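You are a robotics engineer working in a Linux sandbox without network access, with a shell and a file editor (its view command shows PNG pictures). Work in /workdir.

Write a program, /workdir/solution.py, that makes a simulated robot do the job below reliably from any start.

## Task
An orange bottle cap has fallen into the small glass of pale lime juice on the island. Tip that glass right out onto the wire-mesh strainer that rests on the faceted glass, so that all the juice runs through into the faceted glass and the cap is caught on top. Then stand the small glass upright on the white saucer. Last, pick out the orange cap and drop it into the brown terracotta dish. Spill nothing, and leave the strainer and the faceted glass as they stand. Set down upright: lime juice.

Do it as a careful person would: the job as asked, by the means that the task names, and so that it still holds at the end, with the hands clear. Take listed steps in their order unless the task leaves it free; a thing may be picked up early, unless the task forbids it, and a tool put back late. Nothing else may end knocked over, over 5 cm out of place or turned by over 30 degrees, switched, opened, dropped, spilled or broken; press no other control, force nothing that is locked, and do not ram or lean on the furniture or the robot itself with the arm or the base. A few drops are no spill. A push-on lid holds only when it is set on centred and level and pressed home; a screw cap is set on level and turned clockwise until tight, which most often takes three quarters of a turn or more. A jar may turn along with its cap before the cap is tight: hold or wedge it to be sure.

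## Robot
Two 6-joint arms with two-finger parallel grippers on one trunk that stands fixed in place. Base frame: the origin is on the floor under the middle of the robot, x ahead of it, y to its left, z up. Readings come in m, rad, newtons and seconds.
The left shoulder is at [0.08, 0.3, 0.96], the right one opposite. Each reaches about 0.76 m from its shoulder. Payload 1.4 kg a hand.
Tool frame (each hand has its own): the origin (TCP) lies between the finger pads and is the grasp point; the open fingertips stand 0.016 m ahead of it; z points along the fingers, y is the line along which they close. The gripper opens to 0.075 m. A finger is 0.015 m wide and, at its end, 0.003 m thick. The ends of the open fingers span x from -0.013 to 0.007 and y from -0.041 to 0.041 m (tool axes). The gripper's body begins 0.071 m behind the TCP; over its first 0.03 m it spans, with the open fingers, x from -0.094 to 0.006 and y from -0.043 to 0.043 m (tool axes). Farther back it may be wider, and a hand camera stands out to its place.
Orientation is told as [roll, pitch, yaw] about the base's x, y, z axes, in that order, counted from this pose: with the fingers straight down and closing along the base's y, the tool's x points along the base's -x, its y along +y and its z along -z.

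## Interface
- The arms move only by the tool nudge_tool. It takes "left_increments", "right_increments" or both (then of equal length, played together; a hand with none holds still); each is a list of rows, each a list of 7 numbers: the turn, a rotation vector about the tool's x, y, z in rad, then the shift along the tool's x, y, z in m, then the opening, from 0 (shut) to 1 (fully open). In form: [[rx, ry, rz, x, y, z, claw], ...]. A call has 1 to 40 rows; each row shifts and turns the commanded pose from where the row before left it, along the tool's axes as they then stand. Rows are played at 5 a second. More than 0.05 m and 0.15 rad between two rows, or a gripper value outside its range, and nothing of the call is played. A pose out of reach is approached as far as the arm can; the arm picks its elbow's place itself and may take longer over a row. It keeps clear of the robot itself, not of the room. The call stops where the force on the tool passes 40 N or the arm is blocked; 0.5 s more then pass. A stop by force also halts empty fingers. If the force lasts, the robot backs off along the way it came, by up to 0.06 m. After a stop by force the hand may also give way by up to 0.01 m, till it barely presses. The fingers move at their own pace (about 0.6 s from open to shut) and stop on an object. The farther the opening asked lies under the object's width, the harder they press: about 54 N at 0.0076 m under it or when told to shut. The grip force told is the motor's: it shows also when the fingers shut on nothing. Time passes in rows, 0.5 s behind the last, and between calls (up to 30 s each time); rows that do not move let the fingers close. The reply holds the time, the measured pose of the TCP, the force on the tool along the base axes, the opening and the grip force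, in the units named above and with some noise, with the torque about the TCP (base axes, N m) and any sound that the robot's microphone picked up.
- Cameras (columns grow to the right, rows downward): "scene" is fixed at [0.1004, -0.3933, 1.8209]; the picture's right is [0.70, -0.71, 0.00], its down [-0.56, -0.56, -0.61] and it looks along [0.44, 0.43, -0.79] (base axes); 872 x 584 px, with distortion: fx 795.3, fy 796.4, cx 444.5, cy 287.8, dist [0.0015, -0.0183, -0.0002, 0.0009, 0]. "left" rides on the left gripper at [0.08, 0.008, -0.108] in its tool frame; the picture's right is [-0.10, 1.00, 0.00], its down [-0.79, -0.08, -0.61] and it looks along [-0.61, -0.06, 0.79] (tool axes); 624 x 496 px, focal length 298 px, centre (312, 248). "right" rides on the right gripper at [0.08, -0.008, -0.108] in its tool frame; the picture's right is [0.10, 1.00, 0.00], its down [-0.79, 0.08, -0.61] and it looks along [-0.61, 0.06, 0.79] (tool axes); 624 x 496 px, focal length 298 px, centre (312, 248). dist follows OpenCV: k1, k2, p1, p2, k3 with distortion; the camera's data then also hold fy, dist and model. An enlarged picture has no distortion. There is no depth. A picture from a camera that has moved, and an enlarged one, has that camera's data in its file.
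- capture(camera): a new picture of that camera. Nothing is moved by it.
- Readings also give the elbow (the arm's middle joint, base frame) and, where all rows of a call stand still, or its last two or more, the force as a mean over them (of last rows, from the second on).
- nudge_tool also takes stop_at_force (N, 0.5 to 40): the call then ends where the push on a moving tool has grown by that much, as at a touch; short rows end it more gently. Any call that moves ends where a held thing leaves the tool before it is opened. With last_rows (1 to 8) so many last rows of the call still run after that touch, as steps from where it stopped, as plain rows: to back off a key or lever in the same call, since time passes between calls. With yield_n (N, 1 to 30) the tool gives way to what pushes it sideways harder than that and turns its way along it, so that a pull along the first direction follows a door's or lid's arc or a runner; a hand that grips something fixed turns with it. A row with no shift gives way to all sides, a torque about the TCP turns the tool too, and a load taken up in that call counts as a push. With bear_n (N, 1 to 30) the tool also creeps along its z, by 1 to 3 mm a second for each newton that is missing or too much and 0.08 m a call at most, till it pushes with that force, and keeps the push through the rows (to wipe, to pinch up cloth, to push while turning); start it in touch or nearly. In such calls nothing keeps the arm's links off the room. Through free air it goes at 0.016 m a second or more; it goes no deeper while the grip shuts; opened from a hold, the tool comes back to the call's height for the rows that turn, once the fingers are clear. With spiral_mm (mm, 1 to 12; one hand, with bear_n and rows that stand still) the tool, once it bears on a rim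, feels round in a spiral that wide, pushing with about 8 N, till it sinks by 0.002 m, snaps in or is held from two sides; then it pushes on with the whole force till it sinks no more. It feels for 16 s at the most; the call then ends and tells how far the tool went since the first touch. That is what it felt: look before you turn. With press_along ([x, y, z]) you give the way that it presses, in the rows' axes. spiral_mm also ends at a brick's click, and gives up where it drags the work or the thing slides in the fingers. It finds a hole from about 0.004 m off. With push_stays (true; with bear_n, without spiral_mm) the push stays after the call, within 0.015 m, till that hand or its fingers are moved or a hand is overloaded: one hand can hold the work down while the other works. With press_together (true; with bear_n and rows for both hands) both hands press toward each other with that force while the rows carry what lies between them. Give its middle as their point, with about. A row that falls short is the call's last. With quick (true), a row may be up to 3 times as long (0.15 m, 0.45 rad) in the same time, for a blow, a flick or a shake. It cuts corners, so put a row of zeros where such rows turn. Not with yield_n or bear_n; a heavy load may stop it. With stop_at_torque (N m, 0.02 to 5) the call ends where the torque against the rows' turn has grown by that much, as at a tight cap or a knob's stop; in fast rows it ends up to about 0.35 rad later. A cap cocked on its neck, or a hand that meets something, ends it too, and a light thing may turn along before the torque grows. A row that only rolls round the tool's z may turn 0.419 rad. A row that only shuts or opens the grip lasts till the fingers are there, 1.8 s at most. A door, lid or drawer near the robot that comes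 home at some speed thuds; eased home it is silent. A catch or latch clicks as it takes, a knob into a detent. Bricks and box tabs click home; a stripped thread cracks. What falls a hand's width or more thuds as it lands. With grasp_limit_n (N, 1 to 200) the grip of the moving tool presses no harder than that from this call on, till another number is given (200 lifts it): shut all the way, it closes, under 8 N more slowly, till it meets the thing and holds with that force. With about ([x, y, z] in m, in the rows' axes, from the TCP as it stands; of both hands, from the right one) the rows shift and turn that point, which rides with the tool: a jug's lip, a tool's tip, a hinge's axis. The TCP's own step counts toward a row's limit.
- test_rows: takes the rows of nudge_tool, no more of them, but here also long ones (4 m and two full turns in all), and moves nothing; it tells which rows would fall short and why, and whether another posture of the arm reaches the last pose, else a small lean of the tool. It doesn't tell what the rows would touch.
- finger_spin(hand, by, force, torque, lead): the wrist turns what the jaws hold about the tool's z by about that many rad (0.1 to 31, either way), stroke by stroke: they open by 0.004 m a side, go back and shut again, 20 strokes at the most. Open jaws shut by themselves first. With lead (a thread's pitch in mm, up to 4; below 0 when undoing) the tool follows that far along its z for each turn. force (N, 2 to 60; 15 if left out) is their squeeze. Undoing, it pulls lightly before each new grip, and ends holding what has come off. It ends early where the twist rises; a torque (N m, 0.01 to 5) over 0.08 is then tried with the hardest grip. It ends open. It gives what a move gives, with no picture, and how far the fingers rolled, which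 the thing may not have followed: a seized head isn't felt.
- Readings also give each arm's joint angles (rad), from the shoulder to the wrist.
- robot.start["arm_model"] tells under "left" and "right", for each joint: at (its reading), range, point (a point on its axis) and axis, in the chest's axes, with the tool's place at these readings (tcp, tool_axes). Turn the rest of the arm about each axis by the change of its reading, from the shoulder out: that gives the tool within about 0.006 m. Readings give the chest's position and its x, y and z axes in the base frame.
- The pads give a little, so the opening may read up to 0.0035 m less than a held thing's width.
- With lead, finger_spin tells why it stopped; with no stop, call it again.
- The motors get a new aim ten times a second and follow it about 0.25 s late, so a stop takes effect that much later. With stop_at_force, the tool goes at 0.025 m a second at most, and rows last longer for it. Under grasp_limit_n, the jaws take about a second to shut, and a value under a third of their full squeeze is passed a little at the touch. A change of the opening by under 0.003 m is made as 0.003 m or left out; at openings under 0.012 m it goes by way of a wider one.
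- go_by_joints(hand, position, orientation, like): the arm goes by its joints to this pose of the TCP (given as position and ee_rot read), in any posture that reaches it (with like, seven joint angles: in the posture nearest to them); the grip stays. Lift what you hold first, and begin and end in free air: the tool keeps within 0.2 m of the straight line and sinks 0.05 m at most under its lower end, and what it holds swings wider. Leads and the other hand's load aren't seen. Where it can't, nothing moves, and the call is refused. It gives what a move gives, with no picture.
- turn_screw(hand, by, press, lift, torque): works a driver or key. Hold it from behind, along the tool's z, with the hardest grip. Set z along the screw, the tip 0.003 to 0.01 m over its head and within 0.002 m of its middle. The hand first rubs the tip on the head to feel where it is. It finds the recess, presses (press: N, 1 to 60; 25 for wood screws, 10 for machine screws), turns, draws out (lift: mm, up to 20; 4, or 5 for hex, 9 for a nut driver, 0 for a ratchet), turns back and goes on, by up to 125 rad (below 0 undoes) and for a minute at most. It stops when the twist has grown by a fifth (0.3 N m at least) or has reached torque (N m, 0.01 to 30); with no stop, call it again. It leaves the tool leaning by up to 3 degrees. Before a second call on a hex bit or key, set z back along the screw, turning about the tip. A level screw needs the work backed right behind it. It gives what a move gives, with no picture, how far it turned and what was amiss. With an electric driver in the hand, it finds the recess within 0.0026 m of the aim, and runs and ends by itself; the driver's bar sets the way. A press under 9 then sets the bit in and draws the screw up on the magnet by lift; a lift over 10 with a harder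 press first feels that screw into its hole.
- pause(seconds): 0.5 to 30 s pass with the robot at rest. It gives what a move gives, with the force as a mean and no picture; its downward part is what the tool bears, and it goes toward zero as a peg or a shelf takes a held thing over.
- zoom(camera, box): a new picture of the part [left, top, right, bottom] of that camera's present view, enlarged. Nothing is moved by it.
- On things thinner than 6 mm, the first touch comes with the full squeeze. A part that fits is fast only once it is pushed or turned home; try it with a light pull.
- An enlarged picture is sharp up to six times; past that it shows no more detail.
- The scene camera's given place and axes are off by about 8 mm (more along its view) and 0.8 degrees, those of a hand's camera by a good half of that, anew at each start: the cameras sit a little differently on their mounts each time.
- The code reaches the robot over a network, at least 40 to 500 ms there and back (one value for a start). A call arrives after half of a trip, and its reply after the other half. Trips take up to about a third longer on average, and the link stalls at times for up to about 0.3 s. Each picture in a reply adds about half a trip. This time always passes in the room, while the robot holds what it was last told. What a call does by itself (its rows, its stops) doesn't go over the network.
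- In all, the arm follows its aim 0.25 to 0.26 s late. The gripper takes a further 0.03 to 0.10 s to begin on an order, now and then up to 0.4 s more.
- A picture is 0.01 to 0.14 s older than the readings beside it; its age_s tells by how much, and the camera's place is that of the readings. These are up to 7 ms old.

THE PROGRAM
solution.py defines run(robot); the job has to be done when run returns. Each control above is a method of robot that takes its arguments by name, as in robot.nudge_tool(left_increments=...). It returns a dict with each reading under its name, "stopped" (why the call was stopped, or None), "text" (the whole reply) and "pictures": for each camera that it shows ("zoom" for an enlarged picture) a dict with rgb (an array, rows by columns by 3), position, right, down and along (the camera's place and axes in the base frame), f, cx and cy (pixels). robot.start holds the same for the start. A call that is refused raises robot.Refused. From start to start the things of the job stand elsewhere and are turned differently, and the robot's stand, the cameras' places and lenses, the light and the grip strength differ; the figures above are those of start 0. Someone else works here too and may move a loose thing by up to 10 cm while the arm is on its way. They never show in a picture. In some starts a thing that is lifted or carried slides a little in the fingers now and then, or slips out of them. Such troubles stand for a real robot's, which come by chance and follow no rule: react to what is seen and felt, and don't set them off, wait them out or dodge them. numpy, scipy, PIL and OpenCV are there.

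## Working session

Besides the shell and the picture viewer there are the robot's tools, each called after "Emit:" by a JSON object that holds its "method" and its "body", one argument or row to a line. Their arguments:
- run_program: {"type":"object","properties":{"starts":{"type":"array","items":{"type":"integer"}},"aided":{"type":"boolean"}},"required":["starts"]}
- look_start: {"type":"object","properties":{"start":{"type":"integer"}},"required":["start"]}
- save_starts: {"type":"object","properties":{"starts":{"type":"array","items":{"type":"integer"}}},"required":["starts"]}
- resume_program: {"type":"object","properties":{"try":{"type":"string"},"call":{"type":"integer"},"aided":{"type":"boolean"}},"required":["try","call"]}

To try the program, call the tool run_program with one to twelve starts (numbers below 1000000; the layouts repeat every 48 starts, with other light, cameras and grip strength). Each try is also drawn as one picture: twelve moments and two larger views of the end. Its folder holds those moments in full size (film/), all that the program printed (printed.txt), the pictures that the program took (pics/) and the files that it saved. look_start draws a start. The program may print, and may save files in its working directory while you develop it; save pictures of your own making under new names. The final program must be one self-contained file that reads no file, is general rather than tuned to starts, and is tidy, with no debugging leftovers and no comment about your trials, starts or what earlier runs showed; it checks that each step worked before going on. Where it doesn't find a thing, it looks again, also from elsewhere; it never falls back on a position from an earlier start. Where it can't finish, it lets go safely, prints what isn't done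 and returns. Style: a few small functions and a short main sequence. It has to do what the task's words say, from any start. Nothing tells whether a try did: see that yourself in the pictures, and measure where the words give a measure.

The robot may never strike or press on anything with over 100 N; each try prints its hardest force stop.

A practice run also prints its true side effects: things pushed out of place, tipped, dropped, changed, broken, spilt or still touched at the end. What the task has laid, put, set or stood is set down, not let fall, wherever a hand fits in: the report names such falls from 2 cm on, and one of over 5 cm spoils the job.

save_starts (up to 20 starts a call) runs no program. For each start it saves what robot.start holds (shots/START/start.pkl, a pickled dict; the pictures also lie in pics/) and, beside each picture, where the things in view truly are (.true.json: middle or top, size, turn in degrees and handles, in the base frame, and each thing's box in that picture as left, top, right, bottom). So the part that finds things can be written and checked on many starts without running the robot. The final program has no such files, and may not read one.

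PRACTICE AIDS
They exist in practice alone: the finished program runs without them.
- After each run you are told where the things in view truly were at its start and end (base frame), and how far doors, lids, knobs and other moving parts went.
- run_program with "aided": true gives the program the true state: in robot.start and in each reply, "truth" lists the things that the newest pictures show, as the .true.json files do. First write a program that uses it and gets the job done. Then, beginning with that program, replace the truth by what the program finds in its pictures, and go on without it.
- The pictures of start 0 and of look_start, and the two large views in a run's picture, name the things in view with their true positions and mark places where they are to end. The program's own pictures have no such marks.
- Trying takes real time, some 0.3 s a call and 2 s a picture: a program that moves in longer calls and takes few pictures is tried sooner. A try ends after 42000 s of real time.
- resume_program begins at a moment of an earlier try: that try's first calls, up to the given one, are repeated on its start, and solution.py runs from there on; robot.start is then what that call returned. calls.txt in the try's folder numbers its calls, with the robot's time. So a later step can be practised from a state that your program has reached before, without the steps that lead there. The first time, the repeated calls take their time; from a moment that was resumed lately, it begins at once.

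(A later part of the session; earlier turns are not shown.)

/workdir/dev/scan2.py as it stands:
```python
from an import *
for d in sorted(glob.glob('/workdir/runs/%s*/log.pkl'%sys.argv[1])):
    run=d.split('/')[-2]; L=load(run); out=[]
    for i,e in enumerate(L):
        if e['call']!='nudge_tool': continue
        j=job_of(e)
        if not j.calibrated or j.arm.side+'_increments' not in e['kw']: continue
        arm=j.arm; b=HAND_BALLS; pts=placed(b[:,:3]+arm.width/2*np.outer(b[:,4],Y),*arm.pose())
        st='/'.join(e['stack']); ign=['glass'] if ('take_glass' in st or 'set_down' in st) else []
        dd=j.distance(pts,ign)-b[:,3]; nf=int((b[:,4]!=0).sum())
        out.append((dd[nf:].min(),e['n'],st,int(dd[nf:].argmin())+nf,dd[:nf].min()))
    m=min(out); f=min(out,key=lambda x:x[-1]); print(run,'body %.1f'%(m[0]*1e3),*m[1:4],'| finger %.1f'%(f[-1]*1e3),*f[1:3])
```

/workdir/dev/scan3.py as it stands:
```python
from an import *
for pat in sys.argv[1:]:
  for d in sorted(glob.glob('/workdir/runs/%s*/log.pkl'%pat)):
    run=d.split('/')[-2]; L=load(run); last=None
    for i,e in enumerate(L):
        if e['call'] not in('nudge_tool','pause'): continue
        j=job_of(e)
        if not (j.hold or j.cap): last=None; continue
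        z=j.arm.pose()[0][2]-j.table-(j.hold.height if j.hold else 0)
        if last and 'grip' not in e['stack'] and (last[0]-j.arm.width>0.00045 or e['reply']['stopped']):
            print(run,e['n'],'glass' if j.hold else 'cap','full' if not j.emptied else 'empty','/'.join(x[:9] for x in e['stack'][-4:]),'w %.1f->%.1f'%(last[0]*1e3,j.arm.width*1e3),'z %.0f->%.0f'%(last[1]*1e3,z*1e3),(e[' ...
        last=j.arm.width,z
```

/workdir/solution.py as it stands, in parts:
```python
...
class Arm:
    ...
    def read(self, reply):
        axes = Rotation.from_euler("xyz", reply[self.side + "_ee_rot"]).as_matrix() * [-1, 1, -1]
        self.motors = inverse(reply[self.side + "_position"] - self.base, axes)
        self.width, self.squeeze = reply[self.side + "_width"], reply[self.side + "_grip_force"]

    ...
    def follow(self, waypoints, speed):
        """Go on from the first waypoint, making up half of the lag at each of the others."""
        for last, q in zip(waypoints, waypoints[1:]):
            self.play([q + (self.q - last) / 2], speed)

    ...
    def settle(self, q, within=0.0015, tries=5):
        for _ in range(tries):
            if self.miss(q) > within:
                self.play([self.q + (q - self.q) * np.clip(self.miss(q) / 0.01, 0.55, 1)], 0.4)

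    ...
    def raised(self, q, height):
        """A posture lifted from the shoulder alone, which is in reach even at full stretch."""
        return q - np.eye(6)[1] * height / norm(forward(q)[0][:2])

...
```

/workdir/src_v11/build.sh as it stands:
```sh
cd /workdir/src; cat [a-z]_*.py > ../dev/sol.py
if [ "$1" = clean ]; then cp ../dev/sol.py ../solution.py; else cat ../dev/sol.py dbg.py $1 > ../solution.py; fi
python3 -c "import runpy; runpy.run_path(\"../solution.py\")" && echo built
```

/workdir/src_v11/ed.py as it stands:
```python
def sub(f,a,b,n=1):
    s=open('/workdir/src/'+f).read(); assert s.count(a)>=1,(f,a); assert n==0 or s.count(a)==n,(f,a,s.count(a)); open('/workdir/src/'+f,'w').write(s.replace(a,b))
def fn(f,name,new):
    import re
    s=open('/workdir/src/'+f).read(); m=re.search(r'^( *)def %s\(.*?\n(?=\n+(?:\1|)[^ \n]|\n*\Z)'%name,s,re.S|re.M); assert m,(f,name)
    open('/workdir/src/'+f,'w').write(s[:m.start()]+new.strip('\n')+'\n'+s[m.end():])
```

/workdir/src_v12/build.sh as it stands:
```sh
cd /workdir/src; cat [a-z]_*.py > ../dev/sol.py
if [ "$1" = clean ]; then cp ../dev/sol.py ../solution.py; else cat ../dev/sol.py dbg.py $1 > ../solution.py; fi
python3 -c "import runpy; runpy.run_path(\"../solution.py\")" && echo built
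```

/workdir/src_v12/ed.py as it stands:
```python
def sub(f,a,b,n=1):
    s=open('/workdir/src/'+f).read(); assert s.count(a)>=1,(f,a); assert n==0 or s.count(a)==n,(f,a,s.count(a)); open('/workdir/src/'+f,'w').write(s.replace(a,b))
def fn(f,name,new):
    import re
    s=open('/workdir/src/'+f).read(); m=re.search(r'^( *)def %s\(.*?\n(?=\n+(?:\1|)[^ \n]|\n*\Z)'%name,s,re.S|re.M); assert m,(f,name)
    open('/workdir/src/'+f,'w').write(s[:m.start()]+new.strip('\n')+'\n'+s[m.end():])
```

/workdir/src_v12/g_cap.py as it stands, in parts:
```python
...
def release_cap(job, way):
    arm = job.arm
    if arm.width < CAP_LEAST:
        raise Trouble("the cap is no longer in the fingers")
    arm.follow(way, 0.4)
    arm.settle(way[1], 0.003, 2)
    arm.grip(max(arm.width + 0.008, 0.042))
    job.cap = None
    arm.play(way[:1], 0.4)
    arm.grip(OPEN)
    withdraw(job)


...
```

Emit:
{"method": "run_program", "body": {
  "starts": [1117,1131,1124,1058,1075,1080,1110,1113,1120,1061,1068,1100],
  "aided": true
}}

```text
start 1117: the program ran to its end; ended at 299 s after 159 calls; force stops 0; side effects: none; picture: runs/074_start1117/film.png
truly, at the start (base frame, m): lime juice glass middle [0.411, -0.111, 0.961], turned -88.0 degrees; faceted glass middle [0.468, 0.029, 0.97], turned -6.0 degrees; salt saucer top [0.569, -0.212, 0.931], turned 93.0 degrees; terracotta dish middle [0.534, 0.24, 0.944], turned 50.0 degrees; tea strainer middle [0.449, 0.073, 1.016], turned -66.0 degrees; saucer middle [0.569, -0.212, 0.935], turned 93.0 degrees; right island unit drawer middle [0.593, -0.485, 0.788], slid to 0.0 (shut 0.0, open 0.475)
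truly, at the end (base frame, m): lime juice glass middle [0.569, -0.211, 0.967], turned -94.0 degrees; faceted glass middle [0.468, 0.029, 0.97], turned -6.0 degrees; salt saucer top [0.569, -0.212, 0.931], turned 93.0 degrees; bottle cap middle [0.528, 0.25, 0.947], turned -154.0 degrees; terracotta dish middle [0.534, 0.24, 0.944], turned 50.0 degrees
truly, parts that move: right island unit drawer slides from 0 (shut) to 475 (open) mm: 0 at the start, 0 to 0 on the way, 0 at the end; right middle island unit door turns from 0 (shut) to 108 (open) degrees: 0 at the start, 0 to 0 on the way, 0 at the end

start 1131: the program ran to its end; ended at 375 s after 217 calls; force stops 0; side effects: none; picture: runs/074_start1131/film.png
truly, at the start (base frame, m): lime juice glass middle [0.479, -0.2, 0.961], turned -87.0 degrees; faceted glass middle [0.43, 0.097, 0.97], turned 22.0 degrees; salt saucer top [0.639, -0.264, 0.931], turned -164.0 degrees; bottle cap middle [0.479, -0.201, 0.943], turned -87.0 degrees; terracotta dish middle [0.582, 0.113, 0.944], turned -21.0 degrees; saucer middle [0.639, -0.264, 0.935], turned -164.0 degrees; tea strainer middle [0.391, 0.127, 1.016], turned -38.0 degrees; right middle island unit door middle [0.445, -0.146, 0.517], turned to 0.0 degrees (shut 0.0, open 108.0)
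truly, at the end (base frame, m): lime juice glass middle [0.639, -0.262, 0.967], turned -81.0 degrees; faceted glass middle [0.43, 0.097, 0.97], turned 22.0 degrees; salt saucer top [0.639, -0.264, 0.931], turned -164.0 degrees; bottle cap middle [0.587, 0.113, 0.947], turned 126.0 degrees; terracotta dish middle [0.582, 0.113, 0.944], turned -21.0 degrees
truly, parts that move: right middle island unit door turns from 0 (shut) to 108 (open) degrees: 0 at the start, 0 to 0 on the way, 0 at the end

start 1124: the program ran to its end; ended at 328 s after 170 calls; force stops 0; side effects: none; picture: runs/074_start1124/film.png
truly, at the start (base frame, m): lime juice glass middle [0.521, -0.304, 0.955], turned -92.0 degrees; faceted glass middle [0.578, -0.166, 0.964], turned -12.0 degrees; salt saucer top [0.682, -0.388, 0.925], turned 36.0 degrees; bottle cap middle [0.521, -0.304, 0.937], turned -92.0 degrees; terracotta dish middle [0.656, 0.04, 0.939], turned -84.0 degrees; tea strainer middle [0.563, -0.12, 1.01], turned -72.0 degrees; saucer middle [0.682, -0.388, 0.929], turned 36.0 degrees; right middle island unit door middle [0.491, -0.247, 0.511], turned to 0.0 degrees (shut 0.0, open 108.0)
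truly, at the end (base frame, m): lime juice glass middle [0.682, -0.388, 0.961], turned -104.0 degrees; faceted glass middle [0.578, -0.166, 0.964], turned -12.0 degrees; salt saucer top [0.682, -0.388, 0.925], turned 36.0 degrees; bottle cap middle [0.674, 0.042, 0.941], turned 15.0 degrees; terracotta dish middle [0.656, 0.04, 0.939], turned -84.0 degrees
truly, parts that move: right middle island unit door turns from 0 (shut) to 108 (open) degrees: 0 at the start, 0 to 0 on the way, 0 at the end; right island unit drawer slides from 0 (shut) to 475 (open) mm: 0 at the start, 0 to 0 on the way, 0 at the end

start 1058: the program ran to its end; ended at 316 s after 161 calls; force stops 0; side effects: none; picture: runs/074_start1058/film.png
truly, at the start (base frame, m): lime juice glass middle [0.527, -0.22, 0.953], turned -89.0 degrees; faceted glass middle [0.657, -0.013, 0.962], turned -64.0 degrees; salt saucer top [0.694, -0.176, 0.923], turned -88.0 degrees; bottle cap middle [0.526, -0.22, 0.935], turned -89.0 degrees; terracotta dish middle [0.514, 0.2, 0.936], turned 175.0 degrees; saucer middle [0.694, -0.176, 0.927], turned -88.0 degrees; right middle island unit door middle [0.494, -0.165, 0.509], turned to 0.0 degrees (shut 0.0, open 108.0)
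truly, at the end (base frame, m): lime juice glass middle [0.695, -0.175, 0.959], turned -92.0 degrees; faceted glass middle [0.657, -0.013, 0.962], turned -64.0 degrees; salt saucer top [0.694, -0.176, 0.923], turned -88.0 degrees; bottle cap middle [0.5, 0.191, 0.938], turned 37.0 degrees; terracotta dish middle [0.514, 0.2, 0.936], turned 175.0 degrees
truly, parts that move: right middle island unit door turns from 0 (shut) to 108 (open) degrees: 0 at the start, 0 to 0 on the way, 0 at the end; top left island unit drawer slides from 0 (shut) to 475 (open) mm: 0 at the start, 0 to 0 on the way, 0 at the end

start 1075: the program ran to its end; ended at 475 s after 239 calls; force stops 0; side effects: none; picture: runs/074_start1075/film.png
truly, at the start (base frame, m): lime juice glass middle [0.511, -0.16, 0.964], turned -88.0 degrees; faceted glass middle [0.477, 0.184, 0.973], turned 42.0 degrees; salt saucer top [0.655, -0.139, 0.935], turned 125.0 degrees; bottle cap middle [0.51, -0.16, 0.947], turned -88.0 degrees; terracotta dish middle [0.612, 0.18, 0.948], turned 180.0 degrees; tea strainer middle [0.431, 0.199, 1.02], turned -19.0 degrees; saucer middle [0.655, -0.139, 0.938], turned 125.0 degrees; left middle island unit door middle [0.47, 0.183, 0.521], turned to 0.0 degrees (shut 0.0, open 108.0); right middle island unit door middle [0.478, -0.105, 0.521], turned to 0.0 degrees (shut 0.0, open 108.0)
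truly, at the end (base frame, m): lime juice glass middle [0.655, -0.14, 0.971], turned -106.0 degrees; faceted glass middle [0.477, 0.184, 0.973], turned 42.0 degrees; bottle cap middle [0.614, 0.181, 0.951], turned -50.0 degrees; terracotta dish middle [0.612, 0.18, 0.948], turned 180.0 degrees; tea strainer middle [0.43, 0.196, 1.02], turned -16.0 degrees
truly, parts that move: left middle island unit door turns from 0 (shut) to 108 (open) degrees: 0 at the start, 0 to 0 on the way, 0 at the end; right middle island unit door turns from 0 (shut) to 108 (open) degrees: 0 at the start, 0 to 0 on the way, 0 at the end
Trouble: the glass slid down in the fingers.

start 1080: the program ran to its end; ended at 300 s after 176 calls; force stops 0; side effects: none; picture: runs/074_start1080/film.png
truly, at the start (base frame, m): lime juice glass middle [0.545, -0.276, 0.951], turned -89.0 degrees; faceted glass middle [0.665, -0.055, 0.96], turned 104.0 degrees; salt saucer top [0.693, -0.255, 0.921], turned 165.0 degrees; bottle cap middle [0.545, -0.276, 0.933], turned -89.0 degrees; terracotta dish middle [0.545, 0.193, 0.935], turned 169.0 degrees; saucer middle [0.693, -0.255, 0.925], turned 165.0 degrees; tea strainer middle [0.63, -0.089, 1.006], turned 44.0 degrees; top left island unit drawer middle [0.705, 0.506, 0.778], slid to 0.0 (shut 0.0, open 0.475); right middle island unit door middle [0.513, -0.22, 0.507], turned to 0.0 degrees (shut 0.0, open 108.0); second left island unit drawer middle [0.705, 0.506, 0.633], slid to 0.0 (shut 0.0, open 0.475)
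truly, at the end (base frame, m): lime juice glass middle [0.693, -0.254, 0.957], turned -110.0 degrees; faceted glass middle [0.665, -0.055, 0.96], turned 104.0 degrees; bottle cap middle [0.547, 0.2, 0.933], turned -159.0 degrees; terracotta dish middle [0.545, 0.193, 0.935], turned 169.0 degrees
truly, parts that move: top left island unit drawer slides from 0 (shut) to 475 (open) mm: 0 at the start, 0 to 0 on the way, 0 at the end; right middle island unit door turns from 0 (shut) to 108 (open) degrees: 0 at the start, 0 to 0 on the way, 0 at the end; second left island unit drawer slides from 0 (shut) to 475 (open) mm: 0 at the start, 0 to 0 on the way, 0 at the end

start 1110: the program ran to its end; ended at 291 s after 171 calls; force stops 0; side effects: none; picture: runs/074_start1110/film.png
truly, at the start (base frame, m): lime juice glass middle [0.447, -0.291, 0.962], turned -88.0 degrees; faceted glass middle [0.415, -0.159, 0.971], turned -143.0 degrees; salt saucer top [0.625, -0.424, 0.933], turned -2.0 degrees; bottle cap middle [0.447, -0.291, 0.944], turned -88.0 degrees; terracotta dish middle [0.545, 0.096, 0.946], turned 128.0 degrees; tea strainer middle [0.459, -0.179, 1.018], turned 157.0 degrees; saucer middle [0.625, -0.424, 0.936], turned -2.0 degrees; top left island unit drawer middle [0.594, 0.493, 0.789], slid to 0.0 (shut 0.0, open 0.475); pint glass middle [0.729, 0.416, 1.001], turned -88.0 degrees
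truly, at the end (base frame, m): lime juice glass middle [0.626, -0.425, 0.969], turned -116.0 degrees; faceted glass middle [0.415, -0.159, 0.971], turned -143.0 degrees; salt saucer top [0.625, -0.424, 0.933], turned -2.0 degrees; bottle cap middle [0.541, 0.099, 0.949], turned 58.0 degrees; terracotta dish middle [0.545, 0.096, 0.946], turned 128.0 degrees; tea strainer middle [0.458, -0.176, 1.018], turned 153.0 degrees
truly, parts that move: top left island unit drawer slides from 0 (shut) to 475 (open) mm: 0 at the start, 0 to 0 on the way, 0 at the end; right middle island unit door turns from 0 (shut) to 108 (open) degrees: 0 at the start, 0 to 0 on the way, 0 at the end

start 1113: the program ran to its end; ended at 567 s after 276 calls; force stops 0; side effects: none; picture: runs/074_start1113/film.png
truly, at the start (base frame, m): lime juice glass middle [0.532, -0.257, 0.95], turned -90.0 degrees; faceted glass middle [0.564, -0.164, 0.959], turned -82.0 degrees; salt saucer top [0.702, -0.33, 0.92], turned 92.0 degrees; terracotta dish middle [0.633, 0.253, 0.933], turned 30.0 degrees; tea strainer middle [0.603, -0.134, 1.005], turned -143.0 degrees; saucer middle [0.702, -0.33, 0.924], turned 92.0 degrees; right middle island unit door middle [0.5, -0.201, 0.506], turned to 0.0 degrees (shut 0.0, open 108.0)
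truly, at the end (base frame, m): lime juice glass middle [0.705, -0.33, 0.956], turned -89.0 degrees; faceted glass middle [0.564, -0.164, 0.959], turned -82.0 degrees; salt saucer top [0.702, -0.33, 0.92], turned 92.0 degrees; bottle cap middle [0.625, 0.26, 0.936], turned -35.0 degrees; terracotta dish middle [0.633, 0.253, 0.933], turned 30.0 degrees
truly, parts that move: right middle island unit door turns from 0 (shut) to 108 (open) degrees: 0 at the start, 0 to 0 on the way, 0 at the end
Trouble: stopped in row 4 (right hand): the held thing left the tool; the commanded pose is now the measured one.

start 1120: the program ran to its end; ended at 295 s after 163 calls; force stops 0; side effects: none; picture: runs/074_start1120/film.png
truly, at the start (base frame, m): lime juice glass middle [0.471, -0.253, 0.965], turned -83.0 degrees; faceted glass middle [0.424, -0.114, 0.974], turned 88.0 degrees; salt saucer top [0.643, -0.221, 0.935], turned -85.0 degrees; bottle cap middle [0.471, -0.253, 0.947], turned -83.0 degrees; terracotta dish middle [0.531, 0.136, 0.949], turned -24.0 degrees; tea strainer middle [0.381, -0.137, 1.02], turned 28.0 degrees; saucer middle [0.643, -0.221, 0.939], turned -85.0 degrees; top left island unit drawer middle [0.547, 0.542, 0.792], slid to 0.0 (shut 0.0, open 0.475); shot glass middle [0.622, 0.606, 0.959], turned -83.0 degrees; right middle island unit door middle [0.434, -0.201, 0.521], turned to 0.0 degrees (shut 0.0, open 108.0)
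truly, at the end (base frame, m): lime juice glass middle [0.645, -0.22, 0.971], turned -74.0 degrees; faceted glass middle [0.424, -0.114, 0.974], turned 88.0 degrees; bottle cap middle [0.533, 0.136, 0.951], turned 32.0 degrees; terracotta dish middle [0.531, 0.136, 0.949], turned -24.0 degrees
truly, parts that move: top left island unit drawer slides from 0 (shut) to 475 (open) mm: 0 at the start, 0 to 0 on the way, 0 at the end; right middle island unit door turns from 0 (shut) to 108 (open) degrees: 0 at the start, 0 to 0 on the way, 0 at the end

start 1061: the program ran to its end; ended at 336 s after 167 calls; force stops 0; side effects: none; picture: runs/074_start1061/film.png
truly, at the start (base frame, m): lime juice glass middle [0.438, -0.275, 0.957], turned -95.0 degrees; faceted glass middle [0.451, 0.036, 0.966], turned 130.0 degrees; salt saucer top [0.592, -0.351, 0.927], turned 98.0 degrees; terracotta dish middle [0.451, 0.223, 0.94], turned 6.0 degrees; tea strainer middle [0.434, -0.01, 1.012], turned 70.0 degrees; saucer middle [0.592, -0.351, 0.931], turned 98.0 degrees
truly, at the end (base frame, m): lime juice glass middle [0.594, -0.352, 0.963], turned -108.0 degrees; faceted glass middle [0.451, 0.036, 0.966], turned 130.0 degrees; bottle cap middle [0.464, 0.235, 0.943], turned 47.0 degrees; terracotta dish middle [0.451, 0.223, 0.94], turned 6.0 degrees
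truly, parts that move: right middle island unit door turns from 0 (shut) to 108 (open) degrees: 0 at the start, 0 to 0 on the way, 0 at the end; top left island unit drawer slides from 0 (shut) to 475 (open) mm: 0 at the start, 0 to 0 on the way, 0 at the end

start 1068: the program ran to its end; ended at 365 s after 208 calls; force stops 0; side effects: none; picture: runs/074_start1068/film.png
truly, at the start (base frame, m): lime juice glass middle [0.437, -0.125, 0.948], turned -96.0 degrees; faceted glass middle [0.447, 0.203, 0.957], turned 16.0 degrees; salt saucer top [0.626, -0.055, 0.919], turned -115.0 degrees; bottle cap middle [0.437, -0.125, 0.93], turned -96.0 degrees; terracotta dish middle [0.6, 0.169, 0.932], turned -67.0 degrees; tea strainer middle [0.412, 0.237, 1.004], turned -44.0 degrees; right island unit drawer middle [0.563, -0.521, 0.776], slid to 0.0 (shut 0.0, open 0.475)
truly, at the end (base frame, m): lime juice glass middle [0.625, -0.057, 0.955], turned -91.0 degrees; faceted glass middle [0.447, 0.203, 0.957], turned 16.0 degrees; salt saucer top [0.626, -0.055, 0.919], turned -115.0 degrees; bottle cap middle [0.619, 0.163, 0.93], turned -97.0 degrees; terracotta dish middle [0.6, 0.169, 0.932], turned -67.0 degrees; tea strainer middle [0.413, 0.236, 1.004], turned -44.0 degrees
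truly, parts that move: right island unit drawer slides from 0 (shut) to 475 (open) mm: 0 at the start, 0 to 0 on the way, 0 at the end; right middle island unit door turns from 0 (shut) to 108 (open) degrees: 0 at the start, 0 to 0 on the way, 0 at the end

start 1100: the program ran to its end; ended at 648 s after 356 calls; force stops 0; side effects: none; picture: runs/074_start1100/film.png
truly, at the start (base frame, m): lime juice glass middle [0.501, -0.258, 0.962], turned -128.0 degrees; faceted glass middle [0.65, -0.08, 0.971], turned -164.0 degrees; salt saucer top [0.555, -0.459, 0.932], turned -100.0 degrees; bottle cap middle [0.501, -0.258, 0.944], turned -128.0 degrees; terracotta dish middle [0.811, 0.132, 0.946], turned 40.0 degrees; saucer middle [0.555, -0.459, 0.936], turned -100.0 degrees; lime half middle [0.502, -0.783, 0.956], turned -48.0 degrees; lime half middle [0.549, -0.748, 0.956], turned -128.0 degrees
truly, at the end (base frame, m): lime juice glass middle [0.557, -0.459, 0.968], turned 147.0 degrees; faceted glass middle [0.65, -0.08, 0.971], turned -164.0 degrees; salt saucer top [0.555, -0.459, 0.932], turned -100.0 degrees; bottle cap middle [0.794, 0.14, 0.948], turned 165.0 degrees; terracotta dish middle [0.811, 0.132, 0.946], turned 40.0 degrees; saucer middle [0.555, -0.459, 0.936], turned -100.0 degrees; sponge middle [0.344, -0.847, 0.942]; lime half middle [0.502, -0.783, 0.956], turned -48.0 degrees
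truly, parts that move: right middle island unit door turns from 0 (shut) to 108 (open) degrees: 0 at the start, 0 to 0 on the way, 0 at the end; right island unit drawer slides from 0 (shut) to 475 (open) mm: 0 at the start, 0 to 0 on the way, 0 at the end
Trouble: the strainer is out of reach.
Trouble: stopped in row 12 (right hand): the held thing left the tool; the commanded pose is now the measured one.
```

```bash
cd /workdir/dev; python3 scan3.py 074; python3 scan2.py 074 | cut -c1-150; grep -h -E "TROUBLE|CRASH|REPLY" ../runs/074_*/dbg.txt | cut -c1-160 | head -20; grep -E "gauge_hold" ../runs/074_*/dbg.txt | cut -c9-140; grep -v -E "adjust|search|plan_pinch" ../runs/074_start1100/dbg.txt | cut -c1-150 | head -40
```

```text
074_start1061 71 glass empty attempt/strain_ju/tip_out/play w 58.1->57.5 z 145->126 
074_start1075 51 glass full strain_ju/tip_out/travel/play w 58.0->56.9 z 18->27 
074_start1075 82 glass full poise/approach/travel/play w 58.3->57.8 z 22->126 
074_start1100 106 glass empty strain_ju/withdraw/travel/play w 58.6->57.8 z 118->102 
074_start1100 137 glass empty stand_on_/approach/travel/play w 58.2->54.8 z 22->44 stopped in row 12 (right hand)
074_start1110 70 glass empty attempt/strain_ju/tip_out/play w 58.7->58.0 z 145->124 
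074_start1113 104 glass empty stand_on_/approach/travel/play w 57.8->55.5 z 18->48 stopped in row 4 (right hand):
074_start1117 94 glass empty stand_on_/approach/travel/play w 58.1->57.6 z 19->35 
074_start1058 body 14.0 106 stand_on_saucer/stand_glass/set_down/grip 122 | finger -1.2 141 take_cap/lower/settle/play
074_start1061 body 15.8 112 stand_on_saucer/stand_glass/set_down/grip 122 | finger 2.3 145 take_cap/lower/follow/play
074_start1068 body 8.5 200 move_cap/release_cap/settle/play 122 | finger 0.4 187 take_cap/lower/follow/play
074_start1075 body 11.4 136 fetch_glass/take_glass/follow/play 122 | finger 1.5 221 take_cap/lower/settle/play
074_start1080 body 16.4 118 stand_on_saucer/stand_glass/set_down/grip 122 | finger 0.5 156 take_cap/lower/settle/play
074_start1100 body -1.4 155 right_glass/travel/settle/play 122 | finger 0.5 249 attempt/move_cap/take_cap/grip
074_start1110 body 10.8 111 stand_on_saucer/fetch_glass/take_glass/grip 122 | finger -1.8 152 take_cap/lower/follow/play
074_start1113 body 13.9 148 stand_on_saucer/stand_glass/set_down/grip 122 | finger 0.6 260 attempt/move_cap/take_cap/grip
074_start1117 body -1.0 148 move_cap/release_cap/follow/play 122 | finger 3.2 148 move_cap/release_cap/follow/play
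074_start1120 body 16.1 114 stand_on_saucer/stand_glass/set_down/grip 122 | finger 2.1 156 attempt/move_cap/release_cap/grip
074_start1124 body 8.6 161 move_cap/release_cap/follow/play 122 | finger 0.8 151 take_cap/lower/settle/play
074_start1131 body 14.6 121 set_down/lower/settle/play 122 | finger 2.0 198 take_cap/lower/settle/play
[56 110s] strain_juice TROUBLE the glass slid down in the fingers
[56 103s] strain_juice TROUBLE the strainer is out of reach
[137 252s] REPLY stopped in row 12 (right hand): the held thing left the tool; the commanded pose is now the measured one [] ['stand_on_saucer', 'approach', 'tr
[137 252s] stand_on_saucer TROUBLE stopped in row 12 (right hand): the held thing left the tool; the commanded pose is now the measured one
[104 224s] REPLY stopped in row 4 (right hand): the held thing left the tool; the commanded pose is now the measured one [] ['stand_on_saucer', 'approach', 'tra
[104 224s] stand_on_saucer TROUBLE stopped in row 4 (right hand): the held thing left the tool; the commanded pose is now the measured one
074_start1058/dbg.txt:[59 117s] gauge_hold 10 33 0 (was 10 33) fit [-3. -0.] 39 true [-4.  1.] 39
074_start1061/dbg.txt:[60 125s] gauge_hold 9 36 6 (was 10 33) fit [-1.  6.] 40 true [0. 6.] 41
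074_start1068/dbg.txt:[58 103s] gauge_hold 8 36 5 (was 10 33) fit [-1.  5.] 40 true [0. 4.] 40
074_start1075/dbg.txt:[88 172s] gauge_hold 10 33 2 (was 10 33) fit [-3.  2.] 39 true [-1.  1.] 40
074_start1080/dbg.txt:[56 106s] gauge_hold 9 34 3 (was 10 33) fit [-2.  3.] 40 true [-0.  4.] 41
074_start1100/dbg.txt:[55 99s] gauge_hold 14 40 1 (was 10 33) fit [3. 2.] 36 true [3. 2.] 40
074_start1100/dbg.txt:[94 166s] gauge_hold 8 32 5 (was 10 33) fit [-5.  5.] 40 true [-2.  1.] 40
074_start1110/dbg.txt:[59 105s] gauge_hold 8 36 6 (was 10 33) fit [-1.  6.] 40 true [2. 5.] 41
074_start1113/dbg.txt:[52 111s] gauge_hold 9 33 4 (was 10 33) fit [-4.  4.] 40 true [-3.  5.] 40
074_start1117/dbg.txt:[52 105s] gauge_hold 9 34 5 (was 10 33) fit [-3.  5.] 40 true [2. 4.] 38
074_start1120/dbg.txt:[50 96s] gauge_hold 8 32 4 (was 10 33) fit [-4.  3.] 41 true [-2.  3.] 41
074_start1124/dbg.txt:[56 114s] gauge_hold 7 31 6 (was 10 33) fit [-6.  5.] 41 true [-2.  4.] 40
074_start1131/dbg.txt:[61 106s] gauge_hold 8 31 1 (was 10 33) fit [-6.  1.] 40 true [-5.  0.] 40
[29 54s] calibrate ('right', '[ -7.3  13.9  -0.7  18.2  -6.7  43.8   8.4  -2.3  -0.    2.7   5.9  -5.2  -2.9  -1.5  -0.    0.1   3.4   2.6   6.9 -10.9
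[32 64s] pour_rank 3
[32 64s] pour_rank 0
[32 64s] pour_rank 0
[36 71s] still_there glass True
[46 84s] take_glass (10, 0.0577)
[52 96s] still_there strainer True
[55 99s] gauge_hold 14 40 1 (was 10 33) fit [3. 2.] 36 true [3. 2.] 40
[56 103s] strain_juice TROUBLE the strainer is out of reach
[59 114s] recover None
[60 114s] pour_rank 0
[67 126s] set_down None
[71 131s] put_aside None
[77 140s] still_there glass True
[85 151s] take_glass (10, 0.0589)
[91 163s] still_there strainer True
[94 166s] gauge_hold 8 32 5 (was 10 33) fit [-5.  5.] 40 true [-2.  1.] 40
[109 213s] strain_juice None
[117 224s] set_down None
[121 229s] put_aside None
[128 239s] still_there glass True
[136 248s] take_glass (31, 0.0582)
[137 252s] REPLY stopped in row 12 (right hand): the held thing left the tool; the commanded pose is now the measured one [] ['stand_on_saucer', 'appr
[137 252s] stand_on_saucer TROUBLE stopped in row 12 (right hand): the held thing left the tool; the commanded pose is now the measured one
[142 262s] recover None
[153 279s] fit_glass tilt 91 toward 169 true tilt 92 err [-1.5 -0.3 -0.1] guess err [ 24.7 -11.   20. ]
[166 310s] take_glass (99, 0.0592)
[166 310s] plan_righting at [ 377.7 -363.1  956.8] tilt 0 toward 164
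[173 333s] set_down None
[185 353s] fit_glass tilt 0 toward 41 true tilt 0 err [-1.2  0.2 -1. ] guess err [ 9.8 -0.6 14. ]
[192 374s] still_there glass True
[206 388s] take_glass (31, 0.0588)
[211 396s] still_there saucer True
[214 401s] set_down None
[219 405s] stand_on_saucer None
[223 405s] spot_cap dish [-3.4  4.4 77. ]
[225 405s] spot_cap strainer [-1.6  2.4 77. ]
[238 430s] measure_cap at [ 2.1  2.9 77. ] axis 163 el 0 true [ 3.  3. 77.] axis 163 tilt 90
[243 446s] line_up 0.0
[251 457s] take_cap 0.0232
```

```bash
cd /workdir/src; PYTHONPATH=. python3 - <<'E'
from ed import *
sub('g_cap.py','''    arm.follow(way, 0.4)
    arm.settle(way[1], 0.003, 2)
''','''    arm.follow([way[0], arm.raised(way[1], 0.008)], 0.4)
    arm.settle(way[1], 0.003, 3)
''')
E
sh build.sh clean; cd ..; rm -rf src_v12; cp -r src src_v12; awk 'length>120' solution.py | wc -l; wc -l solution.py; python3 -m pyflakes solution.py 2>&1 | head; grep -n -i -E "truth|pickle|open\(|start [0-9]|trial|earlier" solution.py; python3 - <<'E'
import ast,re,collections
s=open('/workdir/solution.py').read(); t=ast.parse(s)
names=set()
for n in ast.walk(t):
    if isinstance(n,(ast.FunctionDef,ast.ClassDef)): names.add(n.name)
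for n in t.body:
    if isinstance(n,ast.Assign):
        for x in ast.walk(n):
            if isinstance(x,ast.Name) and isinstance(x.ctx,ast.Store): names.add(x.id)
c=collections.Counter(re.findall(r'\w+',s)); print([n for n in names if c[n]<2])
E
md5sum solution.py
```

```text
built
0
1382 solution.py
python3.13: No module named pyflakes
[]
e51b4232e3bd4442d84117f10ab19343  solution.py
```

Emit:
{"method": "run_program", "body": {
  "starts": [1152,1153,1154,1155,1156,1157,1158,1159,1160,1161,1162,1163]
}}

```text
start 1152: the program ran to its end; ended at 304 s after 166 calls; force stops 0; side effects: none; picture: runs/075_start1152/film.png
truly, at the start (base frame, m): lime juice glass middle [0.565, -0.247, 0.95], turned -95.0 degrees; faceted glass middle [0.549, -0.052, 0.959], turned 80.0 degrees; salt saucer top [0.73, -0.183, 0.92], turned -148.0 degrees; bottle cap middle [0.565, -0.247, 0.932], turned -95.0 degrees; terracotta dish middle [0.611, 0.231, 0.934], turned 131.0 degrees; tea strainer middle [0.504, -0.069, 1.006], turned 20.0 degrees; saucer middle [0.73, -0.183, 0.924], turned -148.0 degrees; right middle island unit door middle [0.539, -0.188, 0.507], turned to 0.0 degrees (shut 0.0, open 108.0)
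truly, at the end (base frame, m): lime juice glass middle [0.73, -0.184, 0.956], turned -91.0 degrees; faceted glass middle [0.549, -0.052, 0.959], turned 80.0 degrees; bottle cap middle [0.623, 0.242, 0.932], turned 162.0 degrees; terracotta dish middle [0.611, 0.231, 0.934], turned 131.0 degrees
truly, parts that move: right middle island unit door turns from 0 (shut) to 108 (open) degrees: 0 at the start, 0 to 0 on the way, 0 at the end; top left island unit drawer slides from 0 (shut) to 475 (open) mm: 0 at the start, 0 to 0 on the way, 0 at the end

start 1153: the program ran to its end; ended at 409 s after 213 calls; force stops 0; side effects: none; picture: runs/075_start1153/film.png
truly, at the start (base frame, m): lime juice glass middle [0.538, -0.212, 0.965], turned -90.0 degrees; faceted glass middle [0.601, 0.01, 0.974], turned -68.0 degrees; salt saucer top [0.717, -0.312, 0.935], turned -86.0 degrees; bottle cap middle [0.538, -0.212, 0.947], turned -90.0 degrees; terracotta dish middle [0.645, 0.181, 0.948], turned -96.0 degrees; saucer middle [0.717, -0.312, 0.939], turned -86.0 degrees; tea strainer middle [0.631, 0.048, 1.02], turned -128.0 degrees; right middle island unit door middle [0.508, -0.155, 0.521], turned to 0.0 degrees (shut 0.0, open 108.0)
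truly, at the end (base frame, m): lime juice glass middle [0.718, -0.312, 0.971], turned -102.0 degrees; faceted glass middle [0.601, 0.01, 0.974], turned -68.0 degrees; salt saucer top [0.717, -0.312, 0.935], turned -86.0 degrees; bottle cap middle [0.647, 0.186, 0.951], turned 138.0 degrees; terracotta dish middle [0.645, 0.181, 0.948], turned -96.0 degrees
truly, parts that move: right middle island unit door turns from 0 (shut) to 108 (open) degrees: 0 at the start, 0 to 0 on the way, 0 at the end

start 1154: the program ran to its end; ended at 298 s after 177 calls; force stops 0; side effects: none; picture: runs/075_start1154/film.png
truly, at the start (base frame, m): lime juice glass middle [0.427, -0.223, 0.965], turned -89.0 degrees; faceted glass middle [0.557, -0.015, 0.974], turned -64.0 degrees; salt saucer top [0.594, -0.179, 0.935], turned -88.0 degrees; bottle cap middle [0.427, -0.223, 0.947], turned -89.0 degrees; terracotta dish middle [0.414, 0.197, 0.949], turned 175.0 degrees; tea strainer middle [0.584, 0.025, 1.02], turned -124.0 degrees; pint glass middle [0.71, 0.484, 1.004], turned -89.0 degrees; top left island unit drawer middle [0.575, 0.561, 0.791], slid to 0.0 (shut 0.0, open 0.475)
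truly, at the end (base frame, m): lime juice glass middle [0.594, -0.177, 0.971], turned -83.0 degrees; faceted glass middle [0.557, -0.015, 0.974], turned -64.0 degrees; salt saucer top [0.594, -0.179, 0.935], turned -88.0 degrees; bottle cap middle [0.417, 0.204, 0.947], turned -2.0 degrees; terracotta dish middle [0.414, 0.197, 0.949], turned 175.0 degrees
truly, parts that move: top left island unit drawer slides from 0 (shut) to 475 (open) mm: 0 at the start, 0 to 0 on the way, 0 at the end; right middle island unit door turns from 0 (shut) to 108 (open) degrees: 0 at the start, 0 to 0 on the way, 0 at the end

start 1155: the program ran to its end; ended at 302 s after 158 calls; force stops 0; side effects: none; picture: runs/075_start1155/film.png
truly, at the start (base frame, m): lime juice glass middle [0.49, -0.249, 0.955], turned -85.0 degrees; faceted glass middle [0.493, -0.134, 0.964], turned -33.0 degrees; salt saucer top [0.664, -0.144, 0.925], turned 175.0 degrees; bottle cap middle [0.49, -0.249, 0.937], turned -85.0 degrees; terracotta dish middle [0.559, 0.127, 0.939], turned 146.0 degrees; tea strainer middle [0.496, -0.086, 1.011], turned -93.0 degrees; saucer middle [0.664, -0.144, 0.929], turned 175.0 degrees; right middle island unit door middle [0.454, -0.196, 0.512], turned to 0.0 degrees (shut 0.0, open 108.0); top left island unit drawer middle [0.59, 0.543, 0.782], slid to 0.0 (shut 0.0, open 0.475)
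truly, at the end (base frame, m): lime juice glass middle [0.665, -0.146, 0.961], turned -60.0 degrees; faceted glass middle [0.493, -0.134, 0.964], turned -33.0 degrees; salt saucer top [0.664, -0.144, 0.925], turned 175.0 degrees; bottle cap middle [0.547, 0.119, 0.941], turned -141.0 degrees; terracotta dish middle [0.559, 0.127, 0.939], turned 146.0 degrees
truly, parts that move: right middle island unit door turns from 0 (shut) to 108 (open) degrees: 0 at the start, 0 to 0 on the way, 0 at the end; top left island unit drawer slides from 0 (shut) to 475 (open) mm: 0 at the start, 0 to 0 on the way, 0 at the end

start 1156: the program ran to its end; ended at 334 s after 178 calls; force stops 0; side effects: none; picture: runs/075_start1156/film.png
truly, at the start (base frame, m): lime juice glass middle [0.463, -0.22, 0.953], turned -91.0 degrees; faceted glass middle [0.429, 0.024, 0.962], turned -100.0 degrees; salt saucer top [0.607, -0.333, 0.923], turned 6.0 degrees; terracotta dish middle [0.437, 0.164, 0.937], turned -61.0 degrees; saucer middle [0.607, -0.333, 0.927], turned 6.0 degrees; tea strainer middle [0.474, 0.041, 1.008], turned -160.0 degrees; right middle island unit door middle [0.433, -0.163, 0.509], turned to 0.0 degrees (shut 0.0, open 108.0); left middle island unit door middle [0.44, 0.125, 0.509], turned to 0.0 degrees (shut 0.0, open 108.0); top left island unit drawer middle [0.649, 0.556, 0.779], slid to 0.0 (shut 0.0, open 0.475); right island unit drawer middle [0.621, -0.604, 0.78], slid to 0.0 (shut 0.0, open 0.475)
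truly, at the end (base frame, m): lime juice glass middle [0.608, -0.335, 0.959], turned -106.0 degrees; faceted glass middle [0.429, 0.024, 0.962], turned -100.0 degrees; salt saucer top [0.607, -0.333, 0.923], turned 6.0 degrees; bottle cap middle [0.438, 0.171, 0.935], turned 99.0 degrees; terracotta dish middle [0.437, 0.164, 0.937], turned -61.0 degrees
truly, parts that move: right middle island unit door turns from 0 (shut) to 108 (open) degrees: 0 at the start, 0 to 0 on the way, 0 at the end; left middle island unit door turns from 0 (shut) to 108 (open) degrees: 0 at the start, 0 to 0 on the way, 0 at the end; top left island unit drawer slides from 0 (shut) to 475 (open) mm: 0 at the start, 0 to 0 on the way, 0 at the end; right island unit drawer slides from 0 (shut) to 475 (open) mm: 0 at the start, 0 to 0 on the way, 0 at the end

start 1157: the program ran to its end; ended at 392 s after 201 calls; force stops 0; side effects: none; picture: runs/075_start1157/film.png
truly, at the start (base frame, m): lime juice glass middle [0.438, -0.275, 0.959], turned -95.0 degrees; faceted glass middle [0.451, 0.036, 0.968], turned 130.0 degrees; salt saucer top [0.592, -0.351, 0.93], turned 98.0 degrees; bottle cap middle [0.438, -0.275, 0.941], turned -95.0 degrees; terracotta dish middle [0.451, 0.223, 0.943], turned 6.0 degrees; tea strainer middle [0.434, -0.01, 1.015], turned 70.0 degrees; saucer middle [0.592, -0.351, 0.933], turned 98.0 degrees
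truly, at the end (base frame, m): lime juice glass middle [0.594, -0.351, 0.966], turned -108.0 degrees; faceted glass middle [0.451, 0.036, 0.968], turned 130.0 degrees; bottle cap middle [0.458, 0.229, 0.946], turned 38.0 degrees; terracotta dish middle [0.451, 0.223, 0.943], turned 6.0 degrees
truly, parts that move: right middle island unit door turns from 0 (shut) to 108 (open) degrees: 0 at the start, 0 to 0 on the way, 0 at the end; top left island unit drawer slides from 0 (shut) to 475 (open) mm: 0 at the start, 0 to 0 on the way, 0 at the end
Trouble: stopped in row 4 (right hand): the held thing left the tool; the commanded pose is now the measured one.

start 1158: the program ran to its end; ended at 356 s after 180 calls; force stops 0; side effects: none; picture: runs/075_start1158/film.png
truly, at the start (base frame, m): lime juice glass middle [0.447, -0.291, 0.961], turned -88.0 degrees; faceted glass middle [0.415, -0.159, 0.97], turned -143.0 degrees; salt saucer top [0.625, -0.424, 0.932], turned -2.0 degrees; bottle cap middle [0.447, -0.291, 0.943], turned -88.0 degrees; terracotta dish middle [0.545, 0.096, 0.945], turned 128.0 degrees; tea strainer middle [0.459, -0.179, 1.017], turned 157.0 degrees; saucer middle [0.625, -0.424, 0.935], turned -2.0 degrees; top left island unit drawer middle [0.594, 0.493, 0.788], slid to 0.0 (shut 0.0, open 0.475); pint glass middle [0.729, 0.416, 1.0], turned -88.0 degrees
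truly, at the end (base frame, m): lime juice glass middle [0.626, -0.426, 0.968], turned -107.0 degrees; faceted glass middle [0.415, -0.159, 0.97], turned -143.0 degrees; salt saucer top [0.625, -0.424, 0.932], turned -2.0 degrees; bottle cap middle [0.544, 0.09, 0.948], turned 7.0 degrees; terracotta dish middle [0.545, 0.096, 0.945], turned 128.0 degrees; tea strainer middle [0.46, -0.176, 1.017], turned 157.0 degrees
truly, parts that move: top left island unit drawer slides from 0 (shut) to 475 (open) mm: 0 at the start, 0 to 0 on the way, 0 at the end; right island unit drawer slides from 0 (shut) to 475 (open) mm: 0 at the start, 0 to 0 on the way, 0 at the end; right middle island unit door turns from 0 (shut) to 108 (open) degrees: 0 at the start, 0 to 0 on the way, 0 at the end
Trouble: the glass slid down in the fingers.

start 1159: the program ran to its end; ended at 299 s after 161 calls; force stops 0; side effects: none; picture: runs/075_start1159/film.png
truly, at the start (base frame, m): lime juice glass middle [0.556, -0.275, 0.962], turned -88.0 degrees; faceted glass middle [0.571, -0.023, 0.971], turned -132.0 degrees; salt saucer top [0.683, -0.237, 0.932], turned 99.0 degrees; terracotta dish middle [0.618, 0.17, 0.946], turned -73.0 degrees; saucer middle [0.683, -0.237, 0.936], turned 99.0 degrees; tea strainer middle [0.618, -0.034, 1.017], turned 168.0 degrees; right middle island unit door middle [0.523, -0.22, 0.518], turned to 0.0 degrees (shut 0.0, open 108.0)
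truly, at the end (base frame, m): lime juice glass middle [0.681, -0.231, 0.968], turned -93.0 degrees; faceted glass middle [0.571, -0.023, 0.971], turned -132.0 degrees; salt saucer top [0.683, -0.237, 0.932], turned 99.0 degrees; bottle cap middle [0.602, 0.16, 0.948], turned 39.0 degrees; terracotta dish middle [0.618, 0.17, 0.946], turned -73.0 degrees
truly, parts that move: right middle island unit door turns from 0 (shut) to 108 (open) degrees: 0 at the start, 0 to 0 on the way, 0 at the end; top left island unit drawer slides from 0 (shut) to 475 (open) mm: 0 at the start, 0 to 0 on the way, 0 at the end

start 1160: the program ran to its end; ended at 362 s after 153 calls; force stops 0; side effects: none; picture: runs/075_start1160/film.png
truly, at the start (base frame, m): lime juice glass middle [0.534, -0.251, 0.961], turned -90.0 degrees; faceted glass middle [0.608, -0.048, 0.97], turned -8.0 degrees; salt saucer top [0.706, -0.238, 0.931], turned -92.0 degrees; bottle cap middle [0.534, -0.251, 0.943], turned -90.0 degrees; terracotta dish middle [0.614, 0.23, 0.944], turned 76.0 degrees; saucer middle [0.706, -0.238, 0.935], turned -92.0 degrees; tea strainer middle [0.59, -0.003, 1.016], turned -69.0 degrees; right middle island unit door middle [0.503, -0.196, 0.517], turned to 0.0 degrees (shut 0.0, open 108.0)
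truly, at the end (base frame, m): lime juice glass middle [0.706, -0.238, 0.967], turned -90.0 degrees; faceted glass middle [0.608, -0.048, 0.97], turned -8.0 degrees; bottle cap middle [0.598, 0.242, 0.943], turned 162.0 degrees; terracotta dish middle [0.614, 0.23, 0.944], turned 76.0 degrees
truly, parts that move: right middle island unit door turns from 0 (shut) to 108 (open) degrees: 0 at the start, 0 to 0 on the way, 0 at the end; top left island unit drawer slides from 0 (shut) to 475 (open) mm: 0 at the start, 0 to 0 on the way, 0 at the end

start 1161: the program ran to its end; ended at 666 s after 346 calls; force stops 0; side effects: lime glass tipped; spilled 27 ml or g; something was spilt; picture: runs/075_start1161/film.png
truly, at the start (base frame, m): lime juice glass middle [0.532, -0.257, 0.952], turned -90.0 degrees; faceted glass middle [0.564, -0.164, 0.961], turned -82.0 degrees; salt saucer top [0.702, -0.33, 0.922], turned 92.0 degrees; bottle cap middle [0.532, -0.257, 0.933], turned -90.0 degrees; terracotta dish middle [0.633, 0.253, 0.935], turned 30.0 degrees; tea strainer middle [0.603, -0.134, 1.007], turned -143.0 degrees; saucer middle [0.702, -0.33, 0.926], turned 92.0 degrees; right middle island unit door middle [0.5, -0.201, 0.508], turned to 0.0 degrees (shut 0.0, open 108.0)
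truly, at the end (base frame, m): lime juice glass middle [0.483, -0.241, 0.946], turned -79.0 degrees; faceted glass middle [0.564, -0.164, 0.961], turned -82.0 degrees; salt saucer top [0.702, -0.33, 0.922], turned 92.0 degrees; terracotta dish middle [0.633, 0.253, 0.935], turned 30.0 degrees
truly, parts that move: right middle island unit door turns from 0 (shut) to 108 (open) degrees: 0 at the start, 0 to 0 on the way, 0 at the end
Trouble: stopped in row 8 (right hand): the held thing left the tool; the commanded pose is now the measured one.
Trouble: the glass is nowhere to be seen.
Trouble: the glass is nowhere to be seen.
Trouble: the glass is nowhere to be seen.
Trouble: the glass is nowhere to be seen.
Trouble: the glass is nowhere to be seen.
Trouble: the glass is nowhere to be seen.
Trouble: the glass cannot be taken in a suitable hold.
Not done: strain the juice; stand the glass on the saucer; put the cap in the dish.

start 1162: the program ran to its end; ended at 360 s after 196 calls; force stops 0; side effects: none; picture: runs/075_start1162/film.png
truly, at the start (base frame, m): lime juice glass middle [0.573, -0.271, 0.965], turned -88.0 degrees; faceted glass middle [0.529, -0.035, 0.974], turned -119.0 degrees; salt saucer top [0.745, -0.223, 0.935], turned 134.0 degrees; terracotta dish middle [0.642, 0.201, 0.949], turned 178.0 degrees; tea strainer middle [0.577, -0.035, 1.021], turned -179.0 degrees; saucer middle [0.745, -0.223, 0.939], turned 134.0 degrees; right middle island unit door middle [0.54, -0.216, 0.522], turned to 0.0 degrees (shut 0.0, open 108.0)
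truly, at the end (base frame, m): lime juice glass middle [0.737, -0.225, 0.971], turned -85.0 degrees; faceted glass middle [0.529, -0.035, 0.974], turned -119.0 degrees; salt saucer top [0.745, -0.223, 0.935], turned 134.0 degrees; bottle cap middle [0.658, 0.196, 0.947], turned -132.0 degrees; terracotta dish middle [0.642, 0.201, 0.949], turned 178.0 degrees
truly, parts that move: right middle island unit door turns from 0 (shut) to 108 (open) degrees: 0 at the start, 0 to 0 on the way, 0 at the end

start 1163: the program ran to its end; ended at 301 s after 173 calls; force stops 0; side effects: none; picture: runs/075_start1163/film.png
truly, at the start (base frame, m): lime juice glass middle [0.463, -0.283, 0.947], turned -90.0 degrees; faceted glass middle [0.554, -0.049, 0.956], turned 162.0 degrees; salt saucer top [0.624, -0.391, 0.917], turned 66.0 degrees; bottle cap middle [0.463, -0.283, 0.928], turned -90.0 degrees; terracotta dish middle [0.606, 0.182, 0.93], turned -78.0 degrees; saucer middle [0.624, -0.391, 0.921], turned 66.0 degrees; tea strainer middle [0.563, -0.096, 1.002], turned 102.0 degrees; top left island unit drawer middle [0.625, 0.498, 0.773], slid to 0.0 (shut 0.0, open 0.475); right middle island unit door middle [0.432, -0.228, 0.503], turned to 0.0 degrees (shut 0.0, open 108.0)
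truly, at the end (base frame, m): lime juice glass middle [0.624, -0.389, 0.953], turned -102.0 degrees; faceted glass middle [0.554, -0.049, 0.956], turned 162.0 degrees; bottle cap middle [0.616, 0.174, 0.933], turned -114.0 degrees; terracotta dish middle [0.606, 0.182, 0.93], turned -78.0 degrees
truly, parts that move: top left island unit drawer slides from 0 (shut) to 475 (open) mm: 0 at the start, 0 to 0 on the way, 0 at the end; right middle island unit door turns from 0 (shut) to 108 (open) degrees: 0 at the start, 0 to 0 on the way, 0 at the end
```

```bash
cd /workdir/runs/075_start1161; ls . film | head -40; sed -n 30,62p calls.txt | cut -c1-260; ls pics | head -70 | tr '\n' ' '
```

```text
.:
calls.txt
film
film.png
pics
printed.txt
solution.py

film:
00_0s.png
01_32s.png
02_81s.png
03_122s.png
04_187s.png
05_265s.png
06_345s.png
07_399s.png
08_449s.png
09_513s.png
10_595s.png
11_666s.png
30 68.0 s capture
31 73.0 s nudge_tool
32 74.6 s nudge_tool
33 74.8 s capture
34 75.0 s zoom
35 76.3 s nudge_tool
36 77.6 s nudge_tool
37 79.2 s nudge_tool
38 80.9 s nudge_tool
39 81.7 s nudge_tool
40 82.5 s nudge_tool
41 84.6 s nudge_tool
42 85.8 s nudge_tool
43 87.3 s nudge_tool
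44 88.3 s nudge_tool
45 91.3 s nudge_tool
46 94.8 s nudge_tool
47 96.4 s pause
48 97.9 s nudge_tool
49 99.7 s nudge_tool
50 101.3 s nudge_tool
51 106.1 s nudge_tool
52 107.0 s nudge_tool
53 107.8 s nudge_tool
54 108.1 s capture
55 108.3 s capture
56 108.9 s zoom
57 109.2 s zoom
58 116.2 s nudge_tool
59 116.3 s capture
60 116.9 s zoom
61 121.4 s nudge_tool
62 122.2 s nudge_tool
000_left.json 000_left.png 000_right.json 000_right.png 000_scene.json 000_scene.png 004_scene.json 004_scene.png 005_zoom.json 005_zoom.png 006_scene.json 006_scene.png 007_zoom.json 007_zoom.png 008_scene.json 008_scene.png 009_zoom.json 009_zoom.png 010_scene.json 010_scene.png 011_zoom.json 011_zoom.png 012_scene.json 012_scene.png 016_right.json 016_right.png 021_right.json 021_right.png 026_right.json 026_right.png 029_right.json 029_right.png 032_right.json 032_right.png 034_right.json 034_right.png 037_scene.json 037_scene.png 041_scene.json 041_scene.png 042_zoom.json 042_zoom.png 067_scene.json 067_scene.png 068_scene.json 068_scene.png 069_zoom.json 069_zoom.png 070_zoom.json 070_zoom.png 073_right.json 073_right.png 074_zoom.json 074_zoom.png 077_right.json 077_right.png 079_zoom.json 079_zoom.png 082_right.json 082_right.png 087_right.json 087_right.png 088_zoom.json 088_zoom.png 092_right.json 092_right.png 096_right.json 096_right.png 101_right.json 101_right.png 
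```

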